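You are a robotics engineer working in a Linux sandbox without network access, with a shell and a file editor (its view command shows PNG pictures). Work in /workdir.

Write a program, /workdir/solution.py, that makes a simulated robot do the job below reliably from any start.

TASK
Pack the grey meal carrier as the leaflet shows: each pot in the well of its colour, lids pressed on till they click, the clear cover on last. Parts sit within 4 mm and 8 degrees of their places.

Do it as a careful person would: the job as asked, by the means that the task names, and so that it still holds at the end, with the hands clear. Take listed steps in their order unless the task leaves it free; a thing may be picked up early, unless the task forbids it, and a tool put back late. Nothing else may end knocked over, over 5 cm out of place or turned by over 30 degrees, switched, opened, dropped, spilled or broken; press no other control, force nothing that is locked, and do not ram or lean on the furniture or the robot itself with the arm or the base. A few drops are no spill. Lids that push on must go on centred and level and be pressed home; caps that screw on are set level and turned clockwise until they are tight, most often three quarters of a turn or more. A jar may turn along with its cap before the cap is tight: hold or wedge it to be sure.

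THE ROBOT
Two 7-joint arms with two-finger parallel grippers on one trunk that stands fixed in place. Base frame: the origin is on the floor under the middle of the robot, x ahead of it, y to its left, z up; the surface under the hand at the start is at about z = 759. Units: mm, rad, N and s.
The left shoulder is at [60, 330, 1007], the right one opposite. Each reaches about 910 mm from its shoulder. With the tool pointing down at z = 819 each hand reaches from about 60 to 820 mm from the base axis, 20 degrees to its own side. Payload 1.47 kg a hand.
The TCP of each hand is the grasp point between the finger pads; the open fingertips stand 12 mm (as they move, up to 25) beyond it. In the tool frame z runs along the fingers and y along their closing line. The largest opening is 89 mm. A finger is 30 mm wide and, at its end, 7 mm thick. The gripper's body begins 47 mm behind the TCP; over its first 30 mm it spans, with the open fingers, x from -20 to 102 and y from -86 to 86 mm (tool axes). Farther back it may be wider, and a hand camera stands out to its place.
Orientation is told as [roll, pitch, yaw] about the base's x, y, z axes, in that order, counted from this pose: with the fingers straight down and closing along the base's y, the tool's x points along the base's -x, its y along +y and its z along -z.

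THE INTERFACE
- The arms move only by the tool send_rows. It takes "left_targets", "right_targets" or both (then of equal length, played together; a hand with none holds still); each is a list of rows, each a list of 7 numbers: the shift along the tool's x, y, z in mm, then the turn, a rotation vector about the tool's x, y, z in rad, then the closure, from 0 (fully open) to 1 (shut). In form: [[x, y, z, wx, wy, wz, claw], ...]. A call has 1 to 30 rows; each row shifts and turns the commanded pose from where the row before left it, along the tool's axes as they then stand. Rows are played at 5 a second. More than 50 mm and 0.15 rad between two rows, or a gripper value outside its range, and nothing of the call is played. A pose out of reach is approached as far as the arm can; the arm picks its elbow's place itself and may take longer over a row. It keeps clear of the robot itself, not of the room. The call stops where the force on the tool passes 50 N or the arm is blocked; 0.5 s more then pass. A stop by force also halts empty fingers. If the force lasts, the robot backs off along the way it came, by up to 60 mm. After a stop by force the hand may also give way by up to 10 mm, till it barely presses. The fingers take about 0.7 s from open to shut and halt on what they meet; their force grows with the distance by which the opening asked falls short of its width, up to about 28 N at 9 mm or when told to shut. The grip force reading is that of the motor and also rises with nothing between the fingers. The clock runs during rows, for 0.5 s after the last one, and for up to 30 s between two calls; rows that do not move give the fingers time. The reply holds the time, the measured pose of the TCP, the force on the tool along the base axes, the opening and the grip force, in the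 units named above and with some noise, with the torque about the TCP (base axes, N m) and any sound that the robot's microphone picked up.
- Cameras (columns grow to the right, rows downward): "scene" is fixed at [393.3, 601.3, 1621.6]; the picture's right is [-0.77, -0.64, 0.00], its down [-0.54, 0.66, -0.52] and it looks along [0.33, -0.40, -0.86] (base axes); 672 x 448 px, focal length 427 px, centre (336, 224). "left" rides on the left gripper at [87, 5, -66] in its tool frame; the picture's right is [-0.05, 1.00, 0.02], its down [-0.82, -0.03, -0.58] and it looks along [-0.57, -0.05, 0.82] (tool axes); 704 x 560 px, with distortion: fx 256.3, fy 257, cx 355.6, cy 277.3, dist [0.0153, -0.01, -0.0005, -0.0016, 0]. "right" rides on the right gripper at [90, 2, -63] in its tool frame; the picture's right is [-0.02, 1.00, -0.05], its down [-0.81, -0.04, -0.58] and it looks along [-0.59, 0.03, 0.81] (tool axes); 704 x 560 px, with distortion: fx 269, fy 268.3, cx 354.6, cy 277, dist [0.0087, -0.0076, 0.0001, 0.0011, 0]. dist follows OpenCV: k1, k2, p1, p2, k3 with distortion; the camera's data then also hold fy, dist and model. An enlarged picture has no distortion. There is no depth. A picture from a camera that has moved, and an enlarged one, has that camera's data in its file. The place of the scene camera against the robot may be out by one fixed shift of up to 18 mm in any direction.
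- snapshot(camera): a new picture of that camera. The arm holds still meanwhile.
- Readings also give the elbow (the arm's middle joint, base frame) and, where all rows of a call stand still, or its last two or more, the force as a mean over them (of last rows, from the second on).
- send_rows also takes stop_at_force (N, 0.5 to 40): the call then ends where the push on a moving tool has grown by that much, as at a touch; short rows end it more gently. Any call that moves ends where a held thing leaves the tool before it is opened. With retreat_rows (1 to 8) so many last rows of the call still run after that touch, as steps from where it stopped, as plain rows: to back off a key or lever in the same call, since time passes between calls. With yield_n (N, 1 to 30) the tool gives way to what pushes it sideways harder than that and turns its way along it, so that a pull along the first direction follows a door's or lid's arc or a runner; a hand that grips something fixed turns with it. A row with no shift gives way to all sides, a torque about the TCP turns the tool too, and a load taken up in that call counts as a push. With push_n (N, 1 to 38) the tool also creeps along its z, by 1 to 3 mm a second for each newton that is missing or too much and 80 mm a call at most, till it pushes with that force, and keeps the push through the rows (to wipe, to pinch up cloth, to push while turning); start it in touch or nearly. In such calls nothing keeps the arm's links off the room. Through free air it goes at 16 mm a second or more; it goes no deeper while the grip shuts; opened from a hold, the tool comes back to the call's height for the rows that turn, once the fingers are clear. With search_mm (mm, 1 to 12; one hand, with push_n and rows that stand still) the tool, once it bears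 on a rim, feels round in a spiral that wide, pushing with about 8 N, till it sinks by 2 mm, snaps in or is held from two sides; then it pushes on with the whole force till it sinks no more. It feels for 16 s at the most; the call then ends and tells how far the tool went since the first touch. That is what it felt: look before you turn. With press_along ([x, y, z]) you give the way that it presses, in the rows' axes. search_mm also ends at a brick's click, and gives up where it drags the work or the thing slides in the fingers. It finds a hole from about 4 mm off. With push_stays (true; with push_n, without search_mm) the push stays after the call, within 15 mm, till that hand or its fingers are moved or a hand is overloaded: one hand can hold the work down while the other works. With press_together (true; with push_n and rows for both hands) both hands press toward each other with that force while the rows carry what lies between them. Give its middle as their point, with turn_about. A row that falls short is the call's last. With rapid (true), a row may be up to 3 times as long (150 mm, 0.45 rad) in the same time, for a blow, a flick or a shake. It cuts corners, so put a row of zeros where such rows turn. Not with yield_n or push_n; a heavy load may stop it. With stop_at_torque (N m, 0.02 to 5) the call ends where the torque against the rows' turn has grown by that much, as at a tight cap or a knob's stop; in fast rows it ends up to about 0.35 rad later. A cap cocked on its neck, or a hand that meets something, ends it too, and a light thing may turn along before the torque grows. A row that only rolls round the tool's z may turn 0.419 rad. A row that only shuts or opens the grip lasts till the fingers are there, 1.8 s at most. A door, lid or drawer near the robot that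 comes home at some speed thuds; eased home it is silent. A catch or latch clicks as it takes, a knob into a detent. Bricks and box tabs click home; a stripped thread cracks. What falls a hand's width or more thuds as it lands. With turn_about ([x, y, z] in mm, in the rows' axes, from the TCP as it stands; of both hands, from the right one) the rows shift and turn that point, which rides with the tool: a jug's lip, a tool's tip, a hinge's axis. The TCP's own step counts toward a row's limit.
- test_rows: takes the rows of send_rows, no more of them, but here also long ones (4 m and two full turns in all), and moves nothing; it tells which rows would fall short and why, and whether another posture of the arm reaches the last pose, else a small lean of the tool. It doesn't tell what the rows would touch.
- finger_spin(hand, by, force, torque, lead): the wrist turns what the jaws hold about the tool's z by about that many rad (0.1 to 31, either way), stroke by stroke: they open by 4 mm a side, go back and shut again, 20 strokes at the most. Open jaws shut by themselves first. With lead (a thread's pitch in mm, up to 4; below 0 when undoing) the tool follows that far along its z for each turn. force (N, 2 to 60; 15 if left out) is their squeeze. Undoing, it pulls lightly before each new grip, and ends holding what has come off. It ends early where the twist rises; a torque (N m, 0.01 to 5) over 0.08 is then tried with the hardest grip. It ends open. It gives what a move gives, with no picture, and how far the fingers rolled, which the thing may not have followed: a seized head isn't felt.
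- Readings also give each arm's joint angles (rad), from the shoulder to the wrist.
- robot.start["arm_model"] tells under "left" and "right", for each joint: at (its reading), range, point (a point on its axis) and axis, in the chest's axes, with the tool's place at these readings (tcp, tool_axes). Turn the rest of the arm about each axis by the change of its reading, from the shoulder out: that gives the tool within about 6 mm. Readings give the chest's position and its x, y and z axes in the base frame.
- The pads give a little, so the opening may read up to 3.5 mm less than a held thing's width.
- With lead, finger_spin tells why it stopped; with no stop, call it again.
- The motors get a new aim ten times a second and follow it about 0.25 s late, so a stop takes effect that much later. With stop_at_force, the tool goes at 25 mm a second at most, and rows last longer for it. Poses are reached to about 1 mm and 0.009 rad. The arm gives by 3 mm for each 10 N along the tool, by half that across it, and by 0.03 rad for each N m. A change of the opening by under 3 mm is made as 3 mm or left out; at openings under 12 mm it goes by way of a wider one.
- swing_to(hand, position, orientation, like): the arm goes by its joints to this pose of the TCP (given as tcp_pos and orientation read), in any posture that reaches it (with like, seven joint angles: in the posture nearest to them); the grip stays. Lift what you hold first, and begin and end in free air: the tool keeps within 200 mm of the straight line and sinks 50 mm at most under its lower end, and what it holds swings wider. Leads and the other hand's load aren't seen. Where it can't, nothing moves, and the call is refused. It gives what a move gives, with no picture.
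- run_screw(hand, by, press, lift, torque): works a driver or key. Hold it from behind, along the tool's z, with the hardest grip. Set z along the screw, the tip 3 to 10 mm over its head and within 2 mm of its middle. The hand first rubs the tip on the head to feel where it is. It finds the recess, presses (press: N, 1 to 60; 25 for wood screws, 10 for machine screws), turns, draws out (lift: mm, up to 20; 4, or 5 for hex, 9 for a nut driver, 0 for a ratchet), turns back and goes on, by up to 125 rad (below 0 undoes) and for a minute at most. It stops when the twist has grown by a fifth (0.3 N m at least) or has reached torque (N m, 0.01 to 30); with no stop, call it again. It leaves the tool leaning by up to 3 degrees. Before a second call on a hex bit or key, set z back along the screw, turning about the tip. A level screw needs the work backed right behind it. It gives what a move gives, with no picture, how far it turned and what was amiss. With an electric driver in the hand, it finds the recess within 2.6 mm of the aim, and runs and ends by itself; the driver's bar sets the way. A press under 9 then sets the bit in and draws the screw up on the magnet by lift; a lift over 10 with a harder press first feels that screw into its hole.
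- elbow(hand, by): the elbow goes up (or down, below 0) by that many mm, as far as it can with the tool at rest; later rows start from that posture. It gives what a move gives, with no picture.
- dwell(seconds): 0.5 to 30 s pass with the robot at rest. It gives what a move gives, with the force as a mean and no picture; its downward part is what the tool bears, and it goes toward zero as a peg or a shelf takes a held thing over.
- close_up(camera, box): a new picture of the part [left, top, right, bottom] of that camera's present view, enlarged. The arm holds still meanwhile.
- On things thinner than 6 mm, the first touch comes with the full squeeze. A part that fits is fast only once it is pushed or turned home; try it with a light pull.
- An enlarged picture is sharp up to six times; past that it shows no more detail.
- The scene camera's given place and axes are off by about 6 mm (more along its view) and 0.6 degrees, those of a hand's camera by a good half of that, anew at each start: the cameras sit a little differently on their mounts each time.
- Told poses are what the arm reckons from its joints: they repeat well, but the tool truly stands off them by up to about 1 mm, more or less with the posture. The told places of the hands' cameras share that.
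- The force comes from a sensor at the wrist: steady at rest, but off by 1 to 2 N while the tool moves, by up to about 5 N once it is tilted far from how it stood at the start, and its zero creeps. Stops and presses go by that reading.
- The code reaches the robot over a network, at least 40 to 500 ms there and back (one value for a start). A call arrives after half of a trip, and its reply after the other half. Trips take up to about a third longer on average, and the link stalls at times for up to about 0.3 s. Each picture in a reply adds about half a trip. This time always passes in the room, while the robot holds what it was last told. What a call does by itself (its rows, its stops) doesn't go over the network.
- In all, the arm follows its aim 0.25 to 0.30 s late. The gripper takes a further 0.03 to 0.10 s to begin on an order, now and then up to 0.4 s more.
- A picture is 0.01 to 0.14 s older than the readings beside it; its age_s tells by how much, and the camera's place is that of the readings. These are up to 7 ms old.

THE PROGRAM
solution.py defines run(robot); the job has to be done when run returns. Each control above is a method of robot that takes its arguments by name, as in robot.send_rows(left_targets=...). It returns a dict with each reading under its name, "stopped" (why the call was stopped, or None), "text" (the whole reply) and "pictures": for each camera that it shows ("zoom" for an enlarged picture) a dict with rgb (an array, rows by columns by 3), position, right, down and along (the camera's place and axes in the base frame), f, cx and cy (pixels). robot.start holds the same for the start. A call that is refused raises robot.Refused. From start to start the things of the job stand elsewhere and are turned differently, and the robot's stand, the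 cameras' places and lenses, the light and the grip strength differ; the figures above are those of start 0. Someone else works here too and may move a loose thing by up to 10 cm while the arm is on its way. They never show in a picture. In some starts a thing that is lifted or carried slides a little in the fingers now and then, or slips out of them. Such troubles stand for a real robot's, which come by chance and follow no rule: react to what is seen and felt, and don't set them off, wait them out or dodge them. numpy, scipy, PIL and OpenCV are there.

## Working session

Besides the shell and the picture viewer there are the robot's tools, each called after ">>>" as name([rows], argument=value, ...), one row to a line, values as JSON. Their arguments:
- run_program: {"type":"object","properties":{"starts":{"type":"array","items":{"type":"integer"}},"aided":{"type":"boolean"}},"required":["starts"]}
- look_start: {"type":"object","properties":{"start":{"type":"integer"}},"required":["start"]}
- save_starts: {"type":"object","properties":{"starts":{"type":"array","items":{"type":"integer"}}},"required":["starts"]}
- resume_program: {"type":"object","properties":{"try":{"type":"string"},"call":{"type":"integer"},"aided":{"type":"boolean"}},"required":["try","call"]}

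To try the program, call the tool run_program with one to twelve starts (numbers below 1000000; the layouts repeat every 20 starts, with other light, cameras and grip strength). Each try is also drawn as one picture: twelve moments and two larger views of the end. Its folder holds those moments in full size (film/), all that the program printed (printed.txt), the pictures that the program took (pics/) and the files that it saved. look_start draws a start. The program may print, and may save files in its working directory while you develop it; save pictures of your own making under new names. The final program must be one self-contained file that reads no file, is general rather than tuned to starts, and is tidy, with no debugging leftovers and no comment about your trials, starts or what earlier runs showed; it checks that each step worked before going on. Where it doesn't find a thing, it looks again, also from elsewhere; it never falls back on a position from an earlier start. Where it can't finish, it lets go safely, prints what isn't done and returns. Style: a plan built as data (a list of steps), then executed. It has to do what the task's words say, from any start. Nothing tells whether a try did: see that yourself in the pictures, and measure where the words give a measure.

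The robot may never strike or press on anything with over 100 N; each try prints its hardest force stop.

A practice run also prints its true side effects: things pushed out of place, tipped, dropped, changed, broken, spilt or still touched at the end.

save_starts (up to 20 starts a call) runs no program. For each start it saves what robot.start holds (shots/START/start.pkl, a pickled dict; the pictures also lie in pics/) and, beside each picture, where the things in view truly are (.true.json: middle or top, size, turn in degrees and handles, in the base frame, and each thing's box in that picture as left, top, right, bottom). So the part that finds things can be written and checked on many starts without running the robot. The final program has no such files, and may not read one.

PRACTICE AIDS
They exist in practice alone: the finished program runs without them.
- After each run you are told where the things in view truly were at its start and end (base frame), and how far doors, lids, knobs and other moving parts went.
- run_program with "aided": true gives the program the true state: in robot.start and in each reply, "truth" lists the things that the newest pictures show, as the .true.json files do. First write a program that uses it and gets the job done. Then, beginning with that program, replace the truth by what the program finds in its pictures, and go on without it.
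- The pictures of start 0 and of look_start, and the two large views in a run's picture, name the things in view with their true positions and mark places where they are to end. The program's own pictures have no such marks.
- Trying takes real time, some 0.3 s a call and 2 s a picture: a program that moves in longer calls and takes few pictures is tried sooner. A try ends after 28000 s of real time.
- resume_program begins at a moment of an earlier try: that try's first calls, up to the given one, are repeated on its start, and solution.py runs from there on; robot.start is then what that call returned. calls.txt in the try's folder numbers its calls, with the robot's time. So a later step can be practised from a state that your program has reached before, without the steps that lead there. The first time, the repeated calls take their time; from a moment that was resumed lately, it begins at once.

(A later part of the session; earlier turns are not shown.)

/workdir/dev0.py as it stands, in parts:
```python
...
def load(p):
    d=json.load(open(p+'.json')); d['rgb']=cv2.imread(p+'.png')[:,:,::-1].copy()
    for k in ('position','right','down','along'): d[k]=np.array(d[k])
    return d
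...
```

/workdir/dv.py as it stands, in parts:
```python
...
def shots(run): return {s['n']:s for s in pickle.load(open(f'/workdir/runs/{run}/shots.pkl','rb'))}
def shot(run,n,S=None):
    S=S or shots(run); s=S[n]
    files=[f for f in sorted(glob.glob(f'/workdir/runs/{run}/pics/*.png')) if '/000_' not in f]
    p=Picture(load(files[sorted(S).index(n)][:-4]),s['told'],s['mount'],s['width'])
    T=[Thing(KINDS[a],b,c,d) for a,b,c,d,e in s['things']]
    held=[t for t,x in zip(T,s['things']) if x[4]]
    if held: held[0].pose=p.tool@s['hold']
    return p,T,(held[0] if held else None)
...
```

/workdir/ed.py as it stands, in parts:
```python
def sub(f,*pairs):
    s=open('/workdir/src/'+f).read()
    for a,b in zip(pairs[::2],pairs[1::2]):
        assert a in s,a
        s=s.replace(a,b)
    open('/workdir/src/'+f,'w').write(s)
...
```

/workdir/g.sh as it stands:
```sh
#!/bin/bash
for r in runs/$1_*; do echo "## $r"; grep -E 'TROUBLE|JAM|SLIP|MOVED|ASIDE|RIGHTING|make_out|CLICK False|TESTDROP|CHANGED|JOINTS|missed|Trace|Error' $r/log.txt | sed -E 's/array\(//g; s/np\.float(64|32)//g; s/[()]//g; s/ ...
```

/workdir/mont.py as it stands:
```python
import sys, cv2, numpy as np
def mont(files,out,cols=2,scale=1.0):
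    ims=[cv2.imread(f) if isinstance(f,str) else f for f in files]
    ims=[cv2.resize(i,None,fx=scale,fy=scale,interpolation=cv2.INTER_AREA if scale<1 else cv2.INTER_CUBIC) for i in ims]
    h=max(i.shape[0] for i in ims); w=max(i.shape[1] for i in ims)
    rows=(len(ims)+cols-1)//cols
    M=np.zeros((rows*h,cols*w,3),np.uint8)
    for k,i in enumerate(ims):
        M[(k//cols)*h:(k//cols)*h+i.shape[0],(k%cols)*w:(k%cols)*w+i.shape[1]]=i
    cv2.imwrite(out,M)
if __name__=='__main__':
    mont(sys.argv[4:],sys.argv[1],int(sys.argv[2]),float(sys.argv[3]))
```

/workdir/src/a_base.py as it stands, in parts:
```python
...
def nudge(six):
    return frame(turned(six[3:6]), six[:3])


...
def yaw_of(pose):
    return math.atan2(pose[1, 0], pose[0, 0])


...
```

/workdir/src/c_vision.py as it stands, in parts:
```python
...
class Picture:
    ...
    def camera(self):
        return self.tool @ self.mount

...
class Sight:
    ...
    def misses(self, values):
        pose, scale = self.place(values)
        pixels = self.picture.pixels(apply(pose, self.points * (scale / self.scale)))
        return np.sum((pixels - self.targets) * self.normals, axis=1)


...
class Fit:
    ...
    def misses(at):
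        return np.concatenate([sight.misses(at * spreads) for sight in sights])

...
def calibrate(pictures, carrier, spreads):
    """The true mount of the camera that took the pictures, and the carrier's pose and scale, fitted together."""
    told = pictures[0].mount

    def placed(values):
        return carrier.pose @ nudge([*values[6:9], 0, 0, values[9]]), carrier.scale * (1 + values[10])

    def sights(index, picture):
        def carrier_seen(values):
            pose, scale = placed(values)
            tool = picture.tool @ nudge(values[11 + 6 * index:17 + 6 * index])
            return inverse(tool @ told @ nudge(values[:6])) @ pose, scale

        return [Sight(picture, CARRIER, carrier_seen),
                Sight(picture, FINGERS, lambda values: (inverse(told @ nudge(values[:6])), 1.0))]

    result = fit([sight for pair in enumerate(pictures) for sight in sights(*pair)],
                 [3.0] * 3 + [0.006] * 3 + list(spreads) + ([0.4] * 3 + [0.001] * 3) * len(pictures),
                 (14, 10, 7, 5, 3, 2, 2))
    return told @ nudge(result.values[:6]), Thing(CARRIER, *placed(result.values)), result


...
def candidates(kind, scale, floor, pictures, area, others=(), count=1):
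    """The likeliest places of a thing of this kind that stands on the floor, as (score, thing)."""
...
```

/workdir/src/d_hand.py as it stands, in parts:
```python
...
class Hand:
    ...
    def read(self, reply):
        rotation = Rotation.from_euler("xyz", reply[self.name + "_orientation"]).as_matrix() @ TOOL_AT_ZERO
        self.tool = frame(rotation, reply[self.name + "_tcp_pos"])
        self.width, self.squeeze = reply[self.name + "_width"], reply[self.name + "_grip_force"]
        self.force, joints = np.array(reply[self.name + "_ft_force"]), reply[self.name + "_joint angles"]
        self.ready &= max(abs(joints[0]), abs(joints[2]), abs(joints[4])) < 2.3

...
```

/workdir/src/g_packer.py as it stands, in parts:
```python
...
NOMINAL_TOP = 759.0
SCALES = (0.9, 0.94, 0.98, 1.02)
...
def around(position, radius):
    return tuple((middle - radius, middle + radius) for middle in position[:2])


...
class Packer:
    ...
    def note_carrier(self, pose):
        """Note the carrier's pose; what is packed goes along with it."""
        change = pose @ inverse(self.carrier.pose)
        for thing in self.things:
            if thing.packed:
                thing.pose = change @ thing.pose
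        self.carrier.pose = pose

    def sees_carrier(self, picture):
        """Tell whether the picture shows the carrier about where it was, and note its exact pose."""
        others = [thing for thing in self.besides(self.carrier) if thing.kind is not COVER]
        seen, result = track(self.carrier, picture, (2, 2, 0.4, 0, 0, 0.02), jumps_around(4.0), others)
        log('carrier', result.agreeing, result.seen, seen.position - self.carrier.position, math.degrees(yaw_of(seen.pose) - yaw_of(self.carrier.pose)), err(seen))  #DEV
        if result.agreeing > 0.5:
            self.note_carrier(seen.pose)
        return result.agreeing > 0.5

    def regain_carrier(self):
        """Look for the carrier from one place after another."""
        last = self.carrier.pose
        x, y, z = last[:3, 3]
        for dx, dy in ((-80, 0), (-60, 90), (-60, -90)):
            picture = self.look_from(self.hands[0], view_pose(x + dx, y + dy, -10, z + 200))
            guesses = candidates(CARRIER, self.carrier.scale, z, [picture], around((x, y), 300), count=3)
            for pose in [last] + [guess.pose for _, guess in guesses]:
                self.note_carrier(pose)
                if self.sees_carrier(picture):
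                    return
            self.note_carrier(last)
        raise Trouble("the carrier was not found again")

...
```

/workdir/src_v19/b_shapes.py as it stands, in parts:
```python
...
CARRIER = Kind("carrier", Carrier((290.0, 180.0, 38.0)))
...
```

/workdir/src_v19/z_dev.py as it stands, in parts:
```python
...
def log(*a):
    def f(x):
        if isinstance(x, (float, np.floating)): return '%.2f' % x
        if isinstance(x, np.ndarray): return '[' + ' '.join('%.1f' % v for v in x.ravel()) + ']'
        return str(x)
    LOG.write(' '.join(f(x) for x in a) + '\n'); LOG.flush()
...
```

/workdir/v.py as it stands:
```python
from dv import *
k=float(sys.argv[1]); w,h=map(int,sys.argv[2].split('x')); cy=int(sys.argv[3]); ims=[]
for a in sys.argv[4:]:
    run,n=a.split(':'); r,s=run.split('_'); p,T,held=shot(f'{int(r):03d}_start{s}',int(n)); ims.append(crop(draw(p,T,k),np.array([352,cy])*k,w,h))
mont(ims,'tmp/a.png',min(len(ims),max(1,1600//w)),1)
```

```bash
cd /workdir && ./g.sh 021 | grep -v JOINTS; for r in runs/021_*; do tail -12 $r/log.txt | grep -E 'seat|inspect' | tr '\n' ' ' | cut -c1-200; echo; done
```

```text
## runs/021_start40
#88 hold 0.79 57.94 CHANGED [-0.4 1.0 -0.9] 0.74 <0.1 -0.7 0.1 t0> <-0.0 0.0 -0.8 t0>
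## runs/021_start41
TROUBLE the juice slipped
SLIP [913.4 -164.1 58.5] [912.1 -163.4]
make_out juice [9.7 9.7 9.6] [915.8 -162.3 790.9] 0.54 0 <-0.2 0.7 0.9 y0.1 t0>
JAM
#237 hold 0.96 42.39 CHANGED [0.9 -0.1 0.7] -0.64 <0.2 0.8 0.9 y0.3 t0> <0.8 0.7 1.6 y0.3 t0>
#251 hold 1.00 48.09 CHANGED [0.4 1.9 -6.5] 1.13 <-0.6 0.1 5.2 y-0.1 t0> <-0.2 1.3 -1.3 y-0.1 t0>
## runs/021_start42
TROUBLE the carrier is not where it was
#173 make_out lid [9.2 9.1 9.1] [611.9 -66.4 759.5] -1.56 0 <-0.1 0.6 -0.5 t0>
## runs/021_start43
MOVED red pot 0.13 78.01 <0.1 -6.1 -1.3 t0>
MOVED red pot 0.16 78.00 <-0.0 0.8 -1.3 t0>
#107 hold 0.85 37.90 CHANGED [-0.3 -0.5 1.2] 0.44 <-0.2 -0.0 -1.4 t0> <-0.4 -0.4 -0.2 t0>
## runs/021_start44
#44 hold 0.94 57.47 CHANGED [-0.0 1.0 -0.6] 0.74 <-1.0 -1.4 -1.1 t0> <-0.9 -0.7 -1.7 t0>
JAM
JAM
JAM
#219 hold 0.96 39.11 CHANGED [2.5 -0.4 5.0] -2.34 <-1.1 -0.2 -3.8 y0.0 t6> <0.4 -0.4 1.3 y0.0 t6>
## runs/021_start45
#26 make_out blue pot [6.3 2.6 2.4] [436.4 25.4 880.3] 89.26 90 <-89.6 -75.6 86.3 t0>
#33 make_out blue pot [4.9 4.8 3.6] [612.9 198.5 814.2] 20.12 5 <86.9 97.5 20.2 t0>
#40 make_out blue pot [3.0 2.5 2.5] [644.5 -43.7 792.2] -3.43 10 <-79.5 -27.7 -1.8 t0>
#48 make_out blue pot [7.1 6.9 6.9] [839.6 -13.0 794.6] 1.17 3 <3.6 0.0 0.6 t0>
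#54 make_out blue pot [7.1 7.0 7.0] [838.7 -11.4 795.3] 2.36 2 <2.7 1.6 1.3 t0>
#217 hold 1.00 39.20 CHANGED [0.0 -0.9 0.6] -0.76 <-0.4 1.2 -1.4 y0.1 t0> <-0.3 0.7 -0.8 y0.1 t0>
#232 hold 0.97 37.38 CHANGED [0.8 0.0 0.8] -0.65 <3.0 0.0 -1.6 y-0.5 t0> <3.5 0.0 -0.8 y-0.4 t0>
## runs/021_start46
#88 hold 0.94 57.68 CHANGED [-0.8 0.2 -1.0] 0.10 <-0.2 0.2 0.5 t0> <-1.0 0.3 -0.5 t0>
## runs/021_start47
#44 hold 0.81 56.72 CHANGED [-0.4 -0.4 -1.1] 0.57 <0.7 0.8 1.9 t0> <0.5 0.5 0.8 t0>
#58 hold 0.92 58.69 CHANGED [-0.6 0.0 -1.3] 0.38 <0.3 0.7 1.5 t0> <-0.1 0.7 0.2 t0>
JAM
## runs/021_start48
TROUBLE the cover slipped
SLIP [592.4 552.9 80.1] [591.7 553.0]
#220 make_out cover [10.0 9.9 9.9] [597.5 545.5 793.1] -0.44 0 <-0.5 0.5 1.1 y-0.1 t0>
## runs/021_start49
#222 hold 0.91 44.21 CHANGED [1.2 -0.3 0.9] -0.82 <-0.2 0.9 0.3 y-0.8 t1> <0.7 0.6 1.1 y-0.8 t1>
JAM
seat -0.67 [1.0 0.3 -0.7] [-0.1 0.3 -2.3] inspect 0.97 72.18 [0.4 2.1 -0.3] [0.0 -0.1 -0.1] <0.0 0.3 0.4 y-0.4 t0> 

seat -1.54 [0.6 0.1 -1.5] [-0.5 1.0 -0.5] inspect 0.98 73.56 [0.2 1.1 0.3] [0.0 0.1 -0.5] <0.3 0.4 0.8 y-0.5 t0> 

seat -1.08 [1.1 -0.2 -1.1] [0.8 0.4 -1.9] inspect 0.91 64.75 [0.5 1.4 -0.1] [0.0 -0.0 0.3] <-0.3 0.0 1.1 y0.9 t0> 

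seat -0.29 [-0.1 -0.5 -0.3] [-0.2 -0.3 -2.4] inspect 0.98 65.62 [1.4 -0.2 -0.3] [0.0 -0.1 -0.3] <-0.2 0.8 -1.5 y0.2 t0> 

seat -0.51 [-0.5 -0.1 -0.5] [-0.5 0.2 -1.4] inspect 0.97 72.86 [0.3 0.2 -0.3] [0.0 -0.1 -0.5] <-0.2 -0.3 -0.7 y-0.3 t0> 

seat -1.20 [0.7 0.2 -1.2] [-0.7 0.7 -2.0] inspect 0.97 65.33 [0.9 0.7 -0.3] [-0.0 -0.1 0.2] <0.2 0.3 -0.6 y-0.2 t0> 

seat -0.62 [-0.9 0.4 -0.6] [0.4 -0.5 -1.0] inspect 0.97 66.78 [0.2 -1.0 0.3] [-0.0 0.1 -0.0] <0.1 -0.1 2.2 y-0.0 t0> 

seat 0.39 [0.6 0.1 0.4] [-0.3 0.3 -1.9] inspect 0.96 65.62 [-0.5 0.6 0.0] [-0.0 0.1 -0.1] <0.9 -0.1 1.8 y-0.5 t0> 

seat 0.25 [-0.2 -0.1 0.2] [0.2 0.1 -1.9] inspect 0.97 65.12 [0.2 0.1 -0.2] [0.0 -0.1 -0.3] <0.7 0.5 0.4 y0.2 t0> 

seat -0.87 [0.2 -0.4 -0.9] [-0.4 -0.1 -2.1] inspect 0.97 73.03 [0.8 0.4 -0.2] [0.0 -0.1 -0.2] <-0.1 0.0 0.5 y0.0 t0> 
```

View /workdir/runs/021_start42/film.png

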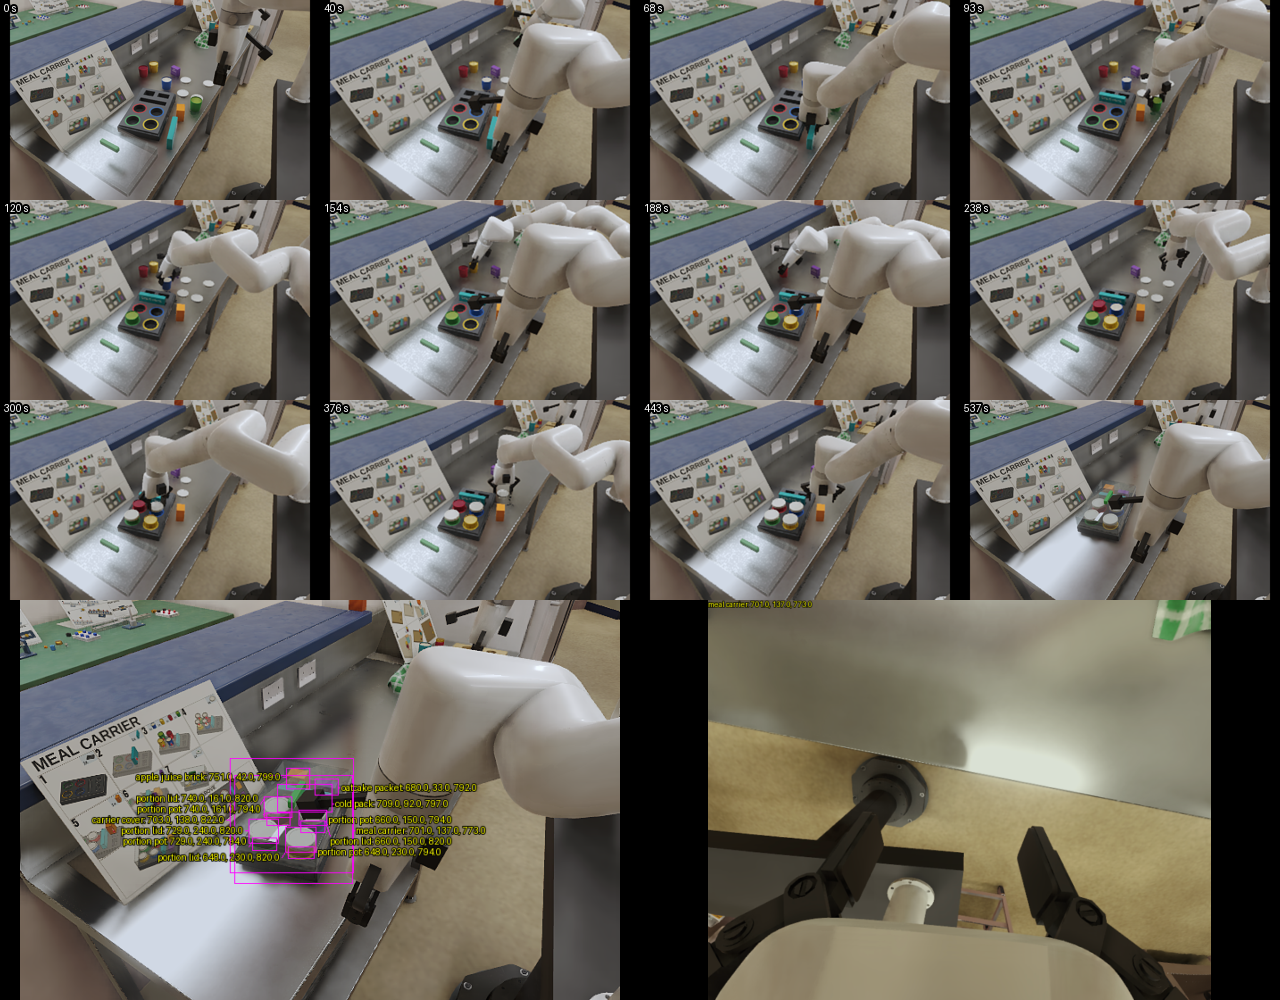

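```bash
cd /workdir && grep -B8 -A3 'not where' runs/021_start42/log.txt | cut -c1-170; echo; grep -E '^(#[0-9]+ )*carrier' runs/021_start42/log.txt | sed -E 's/.*carrier //' | cut -d' ' -f1,2 | tr '\n' ';'; echo; echo ---43; grep -E 'search|review red|calib' runs/021_start43/log.txt | cut -c1-150 | head -24; echo ---45; grep -E 'search|review blue|calib|wells' runs/021_start45/log.txt | cut -c1-150 | head -24; echo ---44; grep -A42 '===== juice' runs/021_start44/log.txt | cut -c1-150
```

```text
inspect 0.91 68.82 [0.2 -0.3 -0.8] [0.0 -0.1 0.0] <0.5 0.1 0.9 t0>
CLICK True
===== lid onto the yellow pot
route lid [('left', 0, 6)] [array([647., 230.])]
#149 review lid 0.99 73.62 [0.3 -0.1 0.0] <0.5 -0.0 -0.1 t0>
#153 grip 59.20 27.90 0.81 52.49 [0.4 -0.2 0.2] <-0.1 -0.2 0.2 t0>
#156 hold 0.99 52.62  [-0.3 0.2 -0.2] 0.40 <0.5 -0.4 0.1 t0> <0.2 -0.3 -0.1 t0>
carrier 0.49 75.97 [-0.3 -0.4 0.0] -0.19 <-0.3 0.9 1.7 y-0.4 t0>
TROUBLE the carrier is not where it was
#159 hold 0.98 52.64  [-0.2 0.3 -0.3] 0.47 <0.6 0.3 0.7 t0> <0.4 0.6 0.5 t0>
   #162 send_rows 337.80 ['stopped in row 8 (left hand): touch']
down -0.29 [0.8 -0.1 0.6]

0.76 329.56;0.77 315.13;0.75 152.54;0.76 183.26;0.95 251.54;0.82 272.08;1.00 153.91;0.95 151.87;0.88 163.36;0.78 183.08;0.97 55.83;0.96 67.31;0.77 110.96;0.87 119.53;0.49 75.97;0.96 194.23;0.53 73.61;0.51 74.74;0.90 148.93;0.88 171.55;0.84 72.19;0.83 92.76;0.80 64.99;0.82 77.29;0.64 57.85;0.63 54.15;
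---43
#5 #7 #9 #11 #13 calib left 3 0.98 [693.4 197.1 761.6] 0.97
#16 #18 #20 calib right 1 0.99 [693.5 196.5 762.7] 0.97
search cold pack 0.62 0.87 199.41 True [525.5 262.5 761.7]
search cover 0.57 0.96 75.28 True [657.4 472.3 761.6]
search oatcakes 0.56 0.87 304.04 True [505.0 56.6 761.8]
search blue pot 0.64 0.84 258.34 True [684.2 -145.6 761.6]
search yellow pot 0.82 0.69 424.07 True [837.9 -47.6 761.8]
search red pot 0.72 0.76 333.59 True [836.4 -140.2 761.7]
search green pot 0.73 0.84 346.46 True [717.0 -50.4 761.3]
search juice 0.73 0.99 321.59 True [561.8 138.6 762.0]
search lid 0.88 0.87 317.97 True [633.7 -39.6 761.6]
search lid 0.78 0.90 285.23 True [552.6 -8.8 761.7]
search lid 0.77 0.86 261.46 True [622.1 -114.9 761.5]
search lid 0.76 0.83 266.29 True [525.8 -105.3 761.6]
#66 review red pot 0.84 65.01 [-1.0 0.6 0.0] <0.4 1.4 -1.3 t0>
#81 review red pot 0.13 78.01 [0.3 -0.1 -0.0] <-1.7 -77.1 -1.3 t0>
search red pot 0.59 0.83 80.43 True [542.1 300.9 761.7]
#83 review red pot 0.16 78.00 [0.5 -0.0 -0.0] <-0.3 -21.1 -1.3 t0>
search red pot 0.65 0.98 80.11 True [543.0 322.8 761.7]
#85 review red pot 0.96 78.01 [-0.1 0.0 -0.0] <-0.1 0.8 -1.3 t0>
---45
#5 #7 #9 #11 #13 calib left 3 0.97 [685.0 201.3 764.9] 0.98
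#16 #18 #20 calib right 1 0.84 [687.4 202.4 765.6] 0.98
wells [0.0 0.0 0.0 2.0 0.0 0.0 2.0 0.0 0.0 2.0 0.0 0.0 2.0 0.0 0.0 0.0]
search cold pack 0.40 0.62 118.94 True [510.7 287.7 764.9]
search cover 0.60 0.94 104.36 True [671.7 464.8 764.9]
search oatcakes 0.66 0.68 252.06 True [839.5 -167.2 764.9]
search blue pot 0.64 0.54 385.51 True [838.1 -13.2 764.9]
search blue pot 0.31 0.33 194.63 False [645.4 210.0 765.0]
search blue pot 0.09 0.42 59.64 False [506.9 322.9 764.9]
search yellow pot 0.73 0.57 273.07 True [728.2 -125.6 764.9]
search red pot 0.73 0.74 256.21 True [526.2 101.9 764.7]
search green pot 0.65 0.57 335.18 True [726.2 -15.4 764.9]
search juice 0.55 0.65 238.93 True [542.3 185.5 765.1]
search lid 0.80 0.69 305.08 True [620.9 -35.5 765.0]
search lid 0.74 0.70 288.70 True [549.9 -10.3 764.9]
search lid 0.71 0.73 227.86 True [627.9 -129.2 765.0]
search lid 0.60 0.61 241.17 True [534.1 -114.2 764.9]
#114 review blue pot 0.78 63.64 [0.8 -1.4 -0.0] <2.9 0.6 -1.7 t0>
search juice 0.53 0.53 69.70 True [546.3 189.5 765.3]
search juice 0.33 0.20 69.71 True [547.8 165.5 765.2]
search juice 0.16 0.12 70.27 True [537.9 144.0 765.2]
#129 review blue pot 0.95 78.71 [-3.4 -0.8 -0.1] <-0.4 0.2 -1.4 t0>
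---44
===== juice into the carrier
route juice [('right', 20, 19)] [array([705.,  29.])]
#180 review juice 0.96 70.32 [-0.2 0.0 0.1] <-0.4 0.8 -0.6 y-0.1 t0>
#184 grip 44.70 16.30 1.00 38.13 [0.3 -0.0 0.2] <-0.1 0.7 -0.4 y0.1 t0>
#187 hold 0.96 38.16  [0.1 0.2 0.1] -0.22 <-0.9 1.3 0.5 y0.2 t0> <-0.8 1.4 0.6 y0.1 t0>
carrier 0.87 86.58 [-0.3 1.4 0.3] 0.19 <-1.2 0.3 -0.3 y0.4 t0>
   #189 send_rows 375.50 ['stopped in row 24 (right hand): touch']
seat 0.82 [0.8 0.6 0.8] [0.2 -0.5 -0.5]
#192 carrier 0.98 91.37 [0.2 -0.1 0.2] 0.09 <-1.0 0.2 -0.1 y0.5 t0>
inspect 1.00 51.43 [-0.5 1.0 -0.0] [-0.0 -0.0 -0.2] <-0.1 0.7 0.1 y0.2 t0>
===== oatcakes into the carrier
route oatcakes [('right', 20, 18)] [array([637.,  41.])]
#194 review oatcakes 0.98 69.94 [-0.3 -0.2 0.0] <-0.8 0.1 -0.5 y0.1 t0>
#198 grip 26.70 13.50 0.92 38.68 [0.1 0.5 0.1] <0.3 0.6 -0.3 y-0.1 t1>
#201 hold 0.97 38.69  [0.5 -0.1 0.4] -0.40 <-0.6 0.0 -0.4 y0.4 t1> <-0.3 -0.0 0.1 y0.4 t1>
carrier 0.91 91.26 [0.6 0.3 0.0] -0.12 <-0.4 0.5 -0.0 y0.4 t0>
   #203 send_rows 396.60 ['stopped in row 7 (right hand): touch']
seat 24.89 [0.5 0.7 24.9] [0.1 -0.8 -0.3]
JAM
#205 hold 0.96 38.69  [0.4 -0.1 0.6] -0.38 <-0.7 -0.3 -0.7 y0.5 t1> <-0.4 -0.4 -0.1 y0.5 t1>
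carrier 0.87 63.00 [0.3 0.0 0.0] -0.05 <-0.0 0.6 -0.0 y0.4 t0>
   #207 send_rows 401.40 ['stopped in row 8 (right hand): touch']
seat 24.88 [1.0 0.5 24.9] [0.2 -0.6 -0.6]
   #208 send_rows 419.00 ['the right tool went since the first touch: [-1.3, 1.0, -6.5]']
   pressed 9 [632.3 43.1 846.3] [-5.2 -2.8 7.1] 26.70 False
   eased [635.0 42.3 846.9] [-0.1 -1.0 0.7] 26.70
   #210 send_rows 421.40 ['stopped in row 3 (right hand): touch']
felt 18.88 [1.3 0.4 18.9] [0.2 -0.9 -0.4]
JAM
#212 hold 0.60 38.60  [0.0 0.0 0.2] -0.05 <-1.9 -0.1 -2.4 y-0.3 t11> <-1.9 -0.1 -2.2 y-0.3 t11>
carrier 0.88 54.11 [1.5 -0.0 0.0] -0.18 <-0.5 1.5 0.0 y0.2 t0>
   #214 send_rows 426.10 ['stopped in row 7 (right hand): touch']
seat 26.54 [0.5 0.6 26.5] [0.4 -0.8 -0.4]
   #215 send_rows 433.30 ['the right tool went since the first touch: [0.5, -4.1, -7.6]', 'stopped in row 10 (right hand): it sank and bears again, or
   pressed 9 [635.5 38.8 847.2] [0.1 -0.3 0.2] 26.70 False
   eased [637.4 40.3 847.3] [-0.2 -0.7 0.0] 26.70
   #217 send_rows 435.80 ['stopped in row 4 (right hand): touch']
felt 19.24 [2.8 -2.0 19.2] [0.3 -0.7 -0.2]
JAM
#219 hold 0.96 39.11 CHANGED [2.5 -0.4 5.0] -2.34 <-1.1 -0.2 -3.8 y0.0 t6> <0.4 -0.4 1.3 y0.0 t6>
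carrier 0.88 50.04 [-0.0 -0.3 0.1] 0.04 <-0.5 1.2 0.1 y0.2 t0>
   #221 send_rows 443.70 ['stopped in row 23 (right hand): touch']
seat 1.95 [-0.3 -0.3 1.9] [0.0 -0.8 -0.9]
```

```bash
cd /workdir && export OMP_NUM_THREADS=1; python v.py 1.5 1056x760 260 21_42:156; cp tmp/a.png tmp/b.png; python v.py 1 704x560 280 21_45:20 21_45:18; echo; grep -hE '^(#[0-9]+ )*carrier' runs/019_*/log.txt | sed -E 's/.*carrier //' | awk '$1<0.6{printf "%s/%s ",$1,$2}'; echo; grep -hE '^(#[0-9]+ )*carrier' runs/01[5678]_*/log.txt runs/021*/log.txt | sed -E 's/.*carrier //' | awk '$1<0.66{printf "%s/%s ",$1,$2}'; echo; grep -h 'calib right' runs/01[4-9]_*/log.txt runs/021*/log.txt | sed -E 's/.*right //' | cut -d' ' -f2 | sort | tr '\n' ' '; echo;  grep -h 'calib left' runs/01[4-9]_*/log.txt runs/021*/log.txt | sed -E 's/.*left //' | cut -d' ' -f2 | sort | tr '\n' ' '
```

```text
0.07/345.96 0.12/524.73 0.11/169.68 0.09/268.12 0.21/95.70 0.18/210.19 0.07/53.63 0.06/88.45 0.59/52.91 0.05/351.44 0.11/508.39 
0.57/51.39 0.63/46.75 0.65/61.16 0.60/60.26 0.64/93.66 0.60/91.88 0.61/58.79 0.58/58.19 0.65/98.69 0.62/55.24 0.60/56.49 0.61/49.78 0.49/75.97 0.53/73.61 0.51/74.74 0.64/57.85 0.63/54.15 0.63/99.30 0.63/100.07 0.63/52.55 0.64/53.72 0.60/61.45 0.64/51.17 0.65/50.52 
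0.84 0.96 0.98 0.98 0.98 0.98 0.98 0.99 0.99 0.99 0.99 0.99 0.99 0.99 0.99 0.99 0.99 0.99 0.99 0.99 0.99 0.99 1.00 1.00 1.00 1.00 1.00 1.00 1.00 1.00 1.00 1.00 1.00 1.00 1.00 1.00 1.00 1.00 1.00 1.00 1.00 1.00 
0.97 0.97 0.97 0.97 0.98 0.98 0.98 0.98 0.98 0.98 0.98 0.98 0.98 0.98 0.98 0.98 0.98 0.98 0.98 0.98 0.98 0.98 0.98 0.98 0.98 0.98 0.98 0.98 0.98 0.98 0.98 0.99 0.99 0.99 0.99 0.99 0.99 0.99 0.99 0.99 0.99 0.99 
```

View /workdir/tmp/b.png

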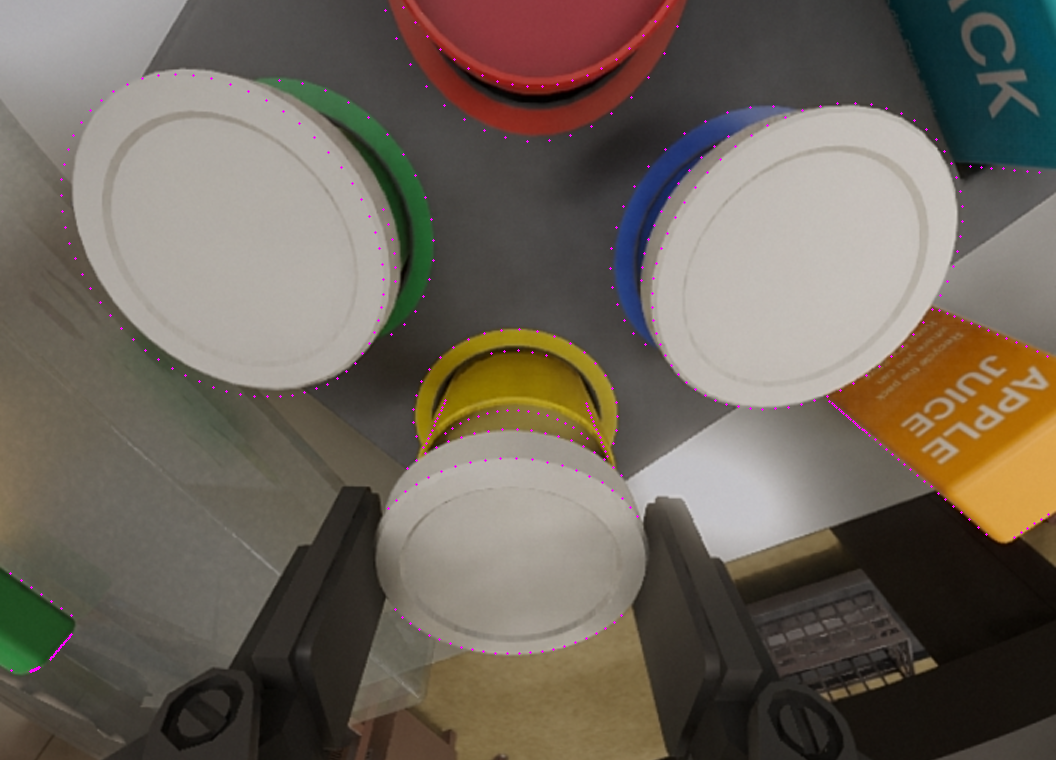

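View /workdir/tmp/a.png

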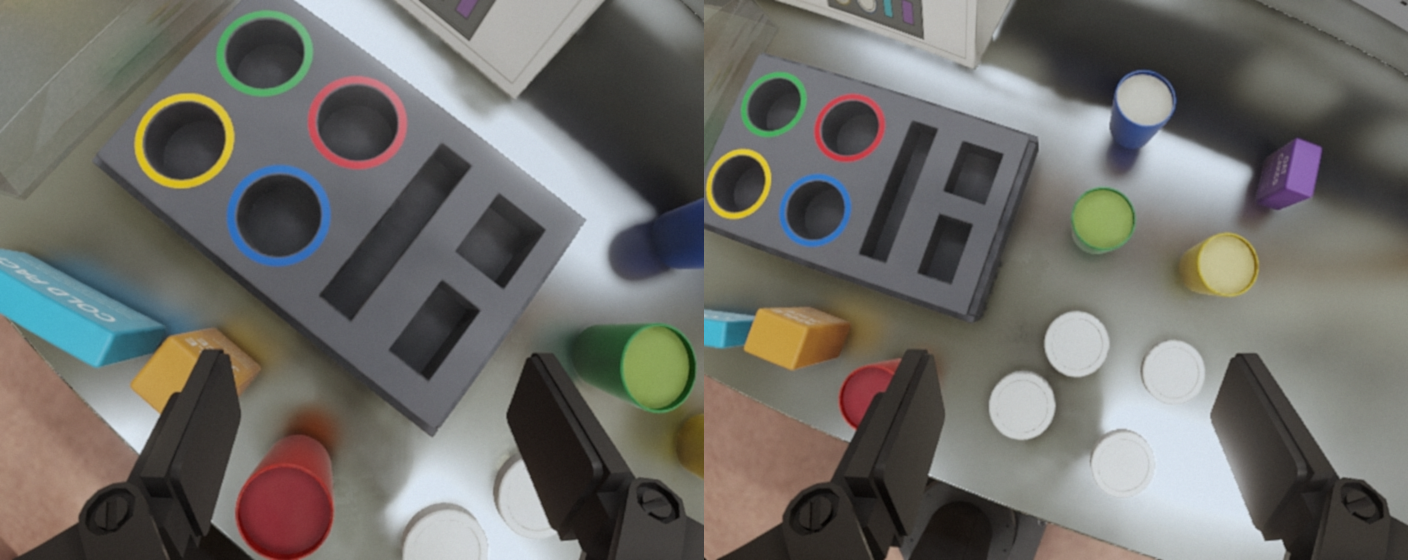

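```bash
cd /workdir && export OMP_NUM_THREADS=1; cat > t27.py <<'E'
from dv import *
run=sys.argv[1]; S=shots(run); ns=sorted(S)
R=[n for n in ns if S[n]['hand']=='right'][:3]; R=[R[1],R[0],R[2]]
P=[shot(run,n,S)[0] for n in R]
car=shot(run,ns[8],S)[1][0]
print([ (t['centre'],t['yaw']) for t in S[R[2]]['truth'] if t['name']=='meal carrier'], car.position, math.degrees(yaw_of(car.pose)))
import dv
_fit=fit
def spy(sights,spreads,reaches):
    r=_fit(sights,spreads,REACH or reaches)
    for s in sights:
        m=s.misses(r.values); print('  ',s.kind.name,len(m),'agree %.2f'%np.mean(np.abs(m)<1.2) if len(m) else '', 'rms %.2f'%np.sqrt(np.mean(m**2)) if len(m) else '')
    return r
dv.fit=spy
for REACH in (None,(14,10,7,5,3,2,2)*2,(24,18,14,10,7,5,3,2,2)):
    m,c,r=calibrate(P,car,(0.7,0.7,0.7,0.002,1e-5))
    print(r.agreeing,r.values[:3],np.degrees(r.values[3:6]),r.values[6:9]); 
    for i in range(3): print('     ',r.values[11+6*i:14+6*i],np.degrees(r.values[14+6*i:17+6*i]))
E
python t27.py 021_start45; python t27.py 021_start46 | head -11; grep -h age runs/021_start45/pics/02*_right.json | head -5; python - <<'E'
import json,glob
for f in sorted(glob.glob('/workdir/runs/021_start45/pics/*_right.json'))[:5]:
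    d=json.load(open(f)); print(f[-14:],{k:d[k] for k in d if k in('age_s','f','fy','cx','cy')})
E
```

```text
[([685.0, 201.0, 785.0], -87.0)] [684.99 201.34 764.91] -87.23212778881509
   carrier 523 agree 0.99 rms 0.46
   fingers 118 agree 0.54 rms 1.30
   carrier 79 agree 1.00 rms 0.25
   fingers 118 agree 0.60 rms 1.26
   carrier 528 agree 0.96 rms 0.56
   fingers 118 agree 0.64 rms 1.21
0.8393540508394464 [-3.97 -2.15 -1.39] [-0.38  0.09 -0.19] [-0.94  2.47  0.66]
      [-0.16 -0.08 -0.1 ] [ 0.    0.   -0.02]
      [-0.02  0.05  0.04] [-0.01  0.   -0.01]
      [-0.63 -0.15 -0.25] [-0.   -0.01  0.02]
   carrier 523 agree 1.00 rms 0.41
   fingers 118 agree 0.97 rms 0.36
   carrier 78 agree 1.00 rms 0.26
   fingers 118 agree 1.00 rms 0.18
   carrier 528 agree 0.98 rms 0.49
   fingers 118 agree 1.00 rms 0.16
0.9832344331074251 [-5.79  3.04 -1.16] [ 0.02  0.3  -0.1 ] [-0.2  -0.08  0.45]
      [-0.05  0.18 -0.2 ] [-0.  0.  0.]
      [-0.02  0.19  0.14] [-0.03  0.   -0.  ]
      [ 0.12 -0.24  0.28] [0.01 0.   0.01]
   carrier 523 agree 1.00 rms 0.41
   fingers 118 agree 0.97 rms 0.36
   carrier 78 agree 1.00 rms 0.26
   fingers 118 agree 1.00 rms 0.18
   carrier 528 agree 0.98 rms 0.49
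   fingers 118 agree 1.00 rms 0.16
0.983238804025329 [-5.79  3.04 -1.16] [ 0.02  0.3  -0.1 ] [-0.2  -0.08  0.45]
      [-0.05  0.18 -0.2 ] [-0.  0.  0.]
      [-0.02  0.19  0.14] [-0.03  0.   -0.  ]
      [ 0.12 -0.24  0.28] [0.01 0.   0.01]
[([731.0, 140.0, 779.0], -83.0)] [731.17 140.15 762.15] -82.94332045903964
   carrier 520 agree 1.00 rms 0.27
   fingers 118 agree 1.00 rms 0.23
   carrier 517 agree 1.00 rms 0.33
   fingers 118 agree 1.00 rms 0.19
   carrier 520 agree 1.00 rms 0.39
   fingers 118 agree 0.98 rms 0.30
0.998825438220271 [-1.98  0.54 -0.21] [ 0.05  0.17 -0.3 ] [ 0.35 -0.06 -0.36]
      [-0.1  -0.03  0.04] [-0.   -0.01 -0.  ]
      [ 0.06 -0.2  -0.  ] [-0.    0.01 -0.01]
      [ 0.06  0.08 -0.16] [-0.    0.01  0.01]
{"position": [626.3, -195.1, 1105.1], "right": [0.0195, -0.999, 0.0403], "down": [-0.9947, -0.0235, -0.1003], "along": [0.1011, -0.0382, -0.9941], "f": 359.6, "cx": 361.9, "cy": 263.2, "fy": 359.7, "dist": [-0.0526, -0.0096, 0.0001, 0.0001, 0], "model": "radial", "age_s": 0.087}
{"position": [651.4, -1.7, 1104.7], "right": [0.3571, -0.9332, 0.0423], "down": [-0.9277, -0.3595, -0.1007], "along": [0.1091, -0.0034, -0.994], "f": 359.6, "cx": 361.9, "cy": 263.2, "fy": 359.7, "dist": [-0.0526, -0.0096, 0.0001, 0.0001, 0], "model": "radial", "age_s": 0.082}
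{"position": [638.5, 147.6, 1020.3], "right": [0.6551, -0.7547, 0.0351], "down": [-0.7483, -0.6545, -0.1072], "along": [0.1039, 0.0438, -0.9936], "f": 359.6, "cx": 361.9, "cy": 263.2, "fy": 359.7, "dist": [-0.0526, -0.0096, 0.0001, 0.0001, 0], "model": "radial", "age_s": 0.094}
{"position": [515.6, -23.2, 990.4], "right": [0.1148, -0.9928, 0.0341], "down": [-0.9878, -0.1104, 0.1095], "along": [-0.1049, -0.0463, -0.9934], "f": 359.6, "cx": 361.9, "cy": 263.2, "fy": 359.7, "dist": [-0.0526, -0.0096, 0.0001, 0.0001, 0], "model": "radial", "age_s": 0.074}
{"position": [694.4, -68.6, 960.5], "right": [0.4058, -0.9137, 0.0188], "down": [-0.8014, -0.3459, 0.4879], "along": [-0.4394, -0.213, -0.8727], "f": 359.6, "cx": 361.9, "cy": 263.2, "fy": 359.7, "dist": [-0.0526, -0.0096, 0.0001, 0.0001, 0], "model": "radial", "age_s": 0.085}
000_right.json {'f': 359.6, 'cx': 361.9, 'cy': 263.2, 'fy': 359.7, 'age_s': 0.077}
020_right.json {'f': 359.6, 'cx': 361.9, 'cy': 263.2, 'fy': 359.7, 'age_s': 0.087}
022_right.json {'f': 359.6, 'cx': 361.9, 'cy': 263.2, 'fy': 359.7, 'age_s': 0.082}
024_right.json {'f': 359.6, 'cx': 361.9, 'cy': 263.2, 'fy': 359.7, 'age_s': 0.094}
027_right.json {'f': 359.6, 'cx': 361.9, 'cy': 263.2, 'fy': 359.7, 'age_s': 0.074}
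```

```bash
cd /workdir && export OMP_NUM_THREADS=1; cat > t28.py <<'E'
from dv import *
import dv
rng=np.random.default_rng(int(sys.argv[1])); size=float(sys.argv[2])
_fit=fit
SCHED=eval(sys.argv[3]); tot={}
t0=time.time()
for d in sorted(sum((glob.glob(f'runs/{p}_*') for p in sys.argv[4:]),[])):
    run=d[5:]; S=shots(run); ns=sorted(S)
    R=[n for n in ns if S[n]['hand']=='right'][:3]; R=[R[1],R[0],R[2]]; L=[n for n in ns if n<R[1]]
    car=shot(run,ns[len(L)+3],S)[1][0]
    PL=[shot(run,n,S)[0] for n in L]; PR=[shot(run,n,S)[0] for n in R]
    dv.fit=lambda a,b,c:_fit(a,b,(24,18,14,10,7,5,3,2,2)) if len(b)>10 else _fit(a,b,c)
    tl=calibrate(PL,car,(3,3,3,.02,.02))[0]; tr=calibrate(PR,car,(0.7,0.7,0.7,0.002,1e-5))[0]
    e=rng.normal(size=6); e[:3]*=size/np.linalg.norm(e[:3]); e[3:]*=0.008
    out=[]
    for k,sch in enumerate(SCHED):
        dv.fit=(lambda a,b,c:_fit(a,b,sch or c) if len(b)>10 else _fit(a,b,c))
        for p in PL: p.mount=tl@nudge(e)
        for p in PR: p.mount=tr@nudge(e)
        area = around(PL[1].camera[:3, 3], 280)
        guesses = [candidates(CARRIER, scale, NOMINAL_TOP, PL[1:2], area)[0] for scale in SCALES]
        for _, guess in sorted(guesses, key=lambda guess: -guess[0])[:2]:
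            _, c, r0 = calibrate(PL[:2], guess, (8, 8, 8, 0.05, 0.04))
            if r0.agreeing>.75: break
        m,c,r1=calibrate(PL,c,(3,3,3,.02,.02)); el=np.linalg.norm(m[:3,3]-tl[:3,3])
        m,_,r2=calibrate(PR,car,(0.7,0.7,0.7,0.002,1e-5)); er=np.linalg.norm(m[:3,3]-tr[:3,3])
        out.append('%.2f %.2f %.1f | %.2f %.1f'%(r0.agreeing,r1.agreeing,el,r2.agreeing,er)); tot[k]=tot.get(k,0)+np.array([r0.agreeing<.75,el>1.2,er>1.2],int)
    print(run[-7:],int(PL[0].focal[0]),int(PR[0].focal[0]),e[:3].round(),'  ||  '.join(out))
print(tot,time.time()-t0)
E
python t28.py 0 10 "[None,(32,24,18,14,10,7,5,3,2,2)]" 021
```

```text
start40 303 230 [ 2. -2. 10.] 0.97 0.97 0.0 | 0.99 0.1  ||  0.97 0.97 0.0 | 0.99 0.1
start41 243 315 [ 7.  5. -4.] 0.87 0.77 4.7 | 0.96 0.1  ||  0.98 0.98 0.1 | 0.96 0.1
start42 305 261 [-9. -1. -5.] 0.87 0.74 5.4 | 1.00 0.0  ||  0.99 0.97 0.0 | 1.00 0.0
start43 255 245 [ 4.  9. -1.] 0.99 0.98 0.1 | 0.99 0.1  ||  0.99 0.98 0.1 | 0.99 0.1
start44 254 311 [ 8.  1. -6.] 0.98 0.99 0.1 | 0.98 0.1  ||  0.98 0.99 0.1 | 0.98 0.1
start45 274 359 [-10.  -2.  -2.] 0.86 0.97 0.0 | 0.98 0.2  ||  0.97 0.97 0.0 | 0.98 0.2
start46 263 259 [-6. -1.  8.] 0.87 0.75 9.4 | 0.92 0.4  ||  0.98 0.99 0.1 | 1.00 0.1
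start47 267 292 [9. 5. 2.] 0.85 0.96 0.3 | 0.92 0.7  ||  0.98 0.98 0.1 | 1.00 0.1
start48 266 251 [8. 6. 2.] 0.87 0.61 15.7 | 1.00 0.1  ||  0.98 0.98 0.1 | 1.00 0.1
start49 319 301 [-9.  3.  3.] 0.85 0.76 4.4 | 0.87 4.8  ||  0.99 0.98 0.0 | 1.00 0.0
{0: array([0, 5, 1]), 1: array([0, 0, 0])} 138.79051518440247
```

```bash
cd /workdir && export OMP_NUM_THREADS=1; python - <<'E'
from ed import *
sub('c_vision.py','(14, 10, 7, 5, 3, 2, 2))','(36, 28, 20, 14, 10, 7, 5, 3, 2, 2))')
sub('g_packer.py','''        if result.agreeing > 0.5:
            self.note_carrier(seen.pose)
        return result.agreeing > 0.5''','''        if result.agreeing > enough:
            self.note_carrier(seen.pose)
        return result.agreeing > enough''','def sees_carrier(self, picture):','def sees_carrier(self, picture, enough=0.35):',
'if self.sees_carrier(picture):\n                    return','if self.sees_carrier(picture, 0.55):\n                    return')
E
python t28.py 1 13 "[None]" 021 017 018 | awk '{printf "%s;", $0} END {print ""}' | sed -E 's/start//g; s/ +/ /g'; python t28.py 2 3 "[None]" 021 017 018 | tail -1
```

```text
21 276 248 [ 5. 11. 5.] 0.99 0.98 0.0 | 1.00 0.1;31 256 255 [-8. 9. 5.] 0.98 0.98 0.1 | 1.00 0.1;33 234 273 [-11. -2. -7.] 0.97 0.98 0.1 | 0.99 0.1;38 296 288 [-12. -4. 0.] 0.98 0.98 0.1 | 0.99 0.1;20 290 277 [-11. -7. -1.] 0.99 0.98 0.0 | 1.00 0.1;23 280 277 [11. -6. -2.] 0.99 0.99 0.1 | 0.99 0.2;28 274 243 [ -4. -12. 1.] 0.98 0.98 0.0 | 0.99 0.0;36 276 226 [ -1. -13. -1.] 0.97 0.98 0.0 | 1.00 0.0;40 303 230 [ 7. 10. 4.] 0.97 0.97 0.0 | 0.99 0.0;41 243 315 [ 7. -8. 7.] 0.98 0.98 0.1 | 0.96 0.1;42 305 261 [ 1. 3. -13.] 0.99 0.97 0.0 | 1.00 0.1;43 255 245 [ 2. 5. -12.] 0.99 0.98 0.1 | 0.99 0.1;44 254 311 [-9. 9. 3.] 0.98 0.99 0.1 | 0.98 0.2;45 274 359 [-2. -6.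 11.] 0.97 0.97 0.0 | 0.98 0.0;46 263 259 [ 9. 7. -6.] 0.98 0.99 0.0 | 1.00 0.1;47 267 292 [12. 4. -1.] 0.98 0.98 0.0 | 1.00 0.2;48 266 251 [ -1. 0. -13.] 0.98 0.98 0.1 | 1.00 0.1;49 319 301 [-1. 6. 11.] 0.99 0.98 0.0 | 1.00 0.0;{0: array([0, 0, 0])} 140.48412227630615;
{0: array([0, 0, 0])} 132.3483748435974
```

```bash
cd /workdir && python - <<'E'
import glob,re,collections
C=collections.Counter(); rows=[]
for f in sorted(glob.glob('runs/01[4-7]_*/log.txt')+glob.glob('runs/021_*/log.txt')):
    for sec in open(f).read().split('===== ')[1:]:
        k=sec.split(' into')[0].split(' onto')[0].split()[-1]; n=sec.count('JAM'); C[k,n]+=1
        r=re.findall(r"route \S+( \S+)? \[\('(\w+)', (\d+), \d+\)\]",sec)
        if k in('juice','oatcakes','pack') and r: C['by',k,r[-1][1],int(r[-1][2])//10*10,n>0]+=1
for k in sorted(C,key=str): print(k,C[k],end='; ')
E
```

```text
('by', 'juice', 'left', 0, False) 4; ('by', 'juice', 'left', 0, True) 1; ('by', 'juice', 'left', 10, False) 13; ('by', 'juice', 'left', 10, True) 2; ('by', 'juice', 'left', 20, False) 3; ('by', 'juice', 'right', 20, False) 2; ('by', 'juice', 'right', 20, True) 2; ('by', 'juice', 'right', 30, False) 3; ('by', 'oatcakes', 'left', 0, False) 10; ('by', 'oatcakes', 'left', 0, True) 2; ('by', 'oatcakes', 'left', 20, False) 3; ('by', 'oatcakes', 'right', 0, False) 1; ('by', 'oatcakes', 'right', 0, True) 1; ('by', 'oatcakes', 'right', 10, False) 7; ('by', 'oatcakes', 'right', 20, False) 3; ('by', 'oatcakes', 'right', 20, True) 2; ('by', 'pack', 'left', 0, False) 33; ('by', 'pack', 'left', 10, False) 3; ('cover', 0) 28; ('cover', 1) 1; ('juice', 0) 26; ('juice', 1) 5; ('lid', 0) 127; ('oatcakes', 0) 24; ('oatcakes', 1) 4; ('oatcakes', 3) 1; ('pack', 0) 36; ('pot', 0) 136; ('pot', 1) 1; 
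```

```bash
cd /workdir && python - <<'E'
import glob,re,collections,numpy as np
np.set_printoptions(precision=1,suppress=True)
ok=[]
for f in sorted(glob.glob('runs/01[4-7]_*/log.txt')+glob.glob('runs/021_*/log.txt')):
    for sec in open(f).read().split('===== ')[1:]:
        k=sec.split(' into')[0].split(' onto')[0].split()[-1]
        if k not in('juice','oatcakes'): continue
        L=sec.split('\n'); i=next((i for i,l in enumerate(L) if l.startswith('seat')),None)
        if i is None: continue
        hand=re.findall(r"route \S+ \[\('(\w+)', (\d+)",'\n'.join(L[:i]))[-1]
        h=[l for l in L[:i] if 'hold ' in l][-1]; c=[l for l in L[:i] if 'carrier ' in l][-1]; g=[l for l in L[:i] if 'grip ' in l][-1]
        v=lambda s:np.array(re.findall(r'\[([^\]]*)\]',s)[0].split(),float)
        pitch=float(h.split('] ')[1].split()[0])
        jam=float(L[i].split()[1])>12
        if jam: print(f[5:16],k,hand,'w',g.split('grip ')[1].split()[0],'hold',v(h),pitch,'CH' if 'CHANGED' in h else '',re.findall('<[^>]*>',h)[:1],'car',re.findall('<[^>]*>',c),'tool',v(L[i]))
        else: ok.append(np.r_[v(h),pitch,v(L[i])])
ok=np.array(ok); print(ok.mean(0),ok.std(0))
E
```

```text
014_start13 oatcakes ('right', '20') w 26.10 hold [ 0.3 -0.1  0.3] -0.24  ['<0.0 -0.6 0.5 y-0.0 t0>'] car ['<0.4 0.1 1.0 y0.0 t0>'] tool [ 0.4  0.5 23.4]
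014_start18 oatcakes ('right', '5') w 27.04 hold [ 0.2 -0.   0.1] -0.13  ['<1.0 -1.3 0.2 y-0.5 t1>'] car ['<0.0 0.6 0.6 y0.7 t0>'] tool [ 0.1  0.1 25.1]
014_start7/ juice ('right', '20') w 43.20 hold [0.1 0.4 0.2] -0.33  ['<0.8 0.5 -0.4 y-0.2 t0>'] car ['<0.6 1.2 0.1 y0.6 t0>'] tool [-0.   0.4 25. ]
016_start10 juice ('left', '5') w 33.20 hold [0.6 0.1 0.4] -0.43  ['<1.3 -0.6 -0.2 y-0.7 t0>'] car ['<0.1 0.9 -1.1 y0.3 t0>'] tool [ 0.7 -0.7 24.9]
016_start10 oatcakes ('left', '0') w 25.60 hold [ 0.7 -0.1  0.6] -0.44  ['<0.4 -0.2 0.2 y0.3 t0>'] car ['<0.8 1.0 -1.0 y0.3 t0>'] tool [ 0.4  0.5 25. ]
016_start12 juice ('left', '10') w 35.20 hold [ 0.5 -0.   0.4] -0.39  ['<0.2 -0.5 0.6 y-0.1 t0>'] car ['<0.0 0.3 0.7 y0.1 t0>'] tool [-0.1  0.  25.1]
021_start41 juice ('left', '15') w 36.00 hold [ 0.7 -0.1  0.5] -0.54  ['<0.2 0.7 1.1 y-0.1 t0>'] car ['<-0.3 1.1 0.4 y0.2 t0>'] tool [-0.   0.3 25.9]
021_start44 oatcakes ('right', '20') w 26.70 hold [ 0.5 -0.1  0.4] -0.4  ['<-0.6 0.0 -0.4 y0.4 t1>'] car ['<-0.4 0.5 -0.0 y0.4 t0>'] tool [ 0.5  0.7 24.9]
021_start47 juice ('right', '25') w 43.20 hold [0.1 0.1 0.1] -0.14  ['<-0.6 1.3 1.4 y-0.1 t0>'] car ['<0.4 1.2 1.9 y0.1 t0>'] tool [ 0.6 -0.6 24.4]
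021_start49 oatcakes ('left', '0') w 26.40 hold [ 1.2 -0.3  0.9] -0.82 CH ['<-0.2 0.9 0.3 y-0.8 t1>'] car ['<-0.2 0.2 1.1 y0.7 t0>'] tool [-0.3 -0.  24.9]
[ 0.3 -0.1  0.2 -0.3  0.4 -0.   0.2] [0.3 0.2 0.4 0.3 0.5 0.5 0.9]
```

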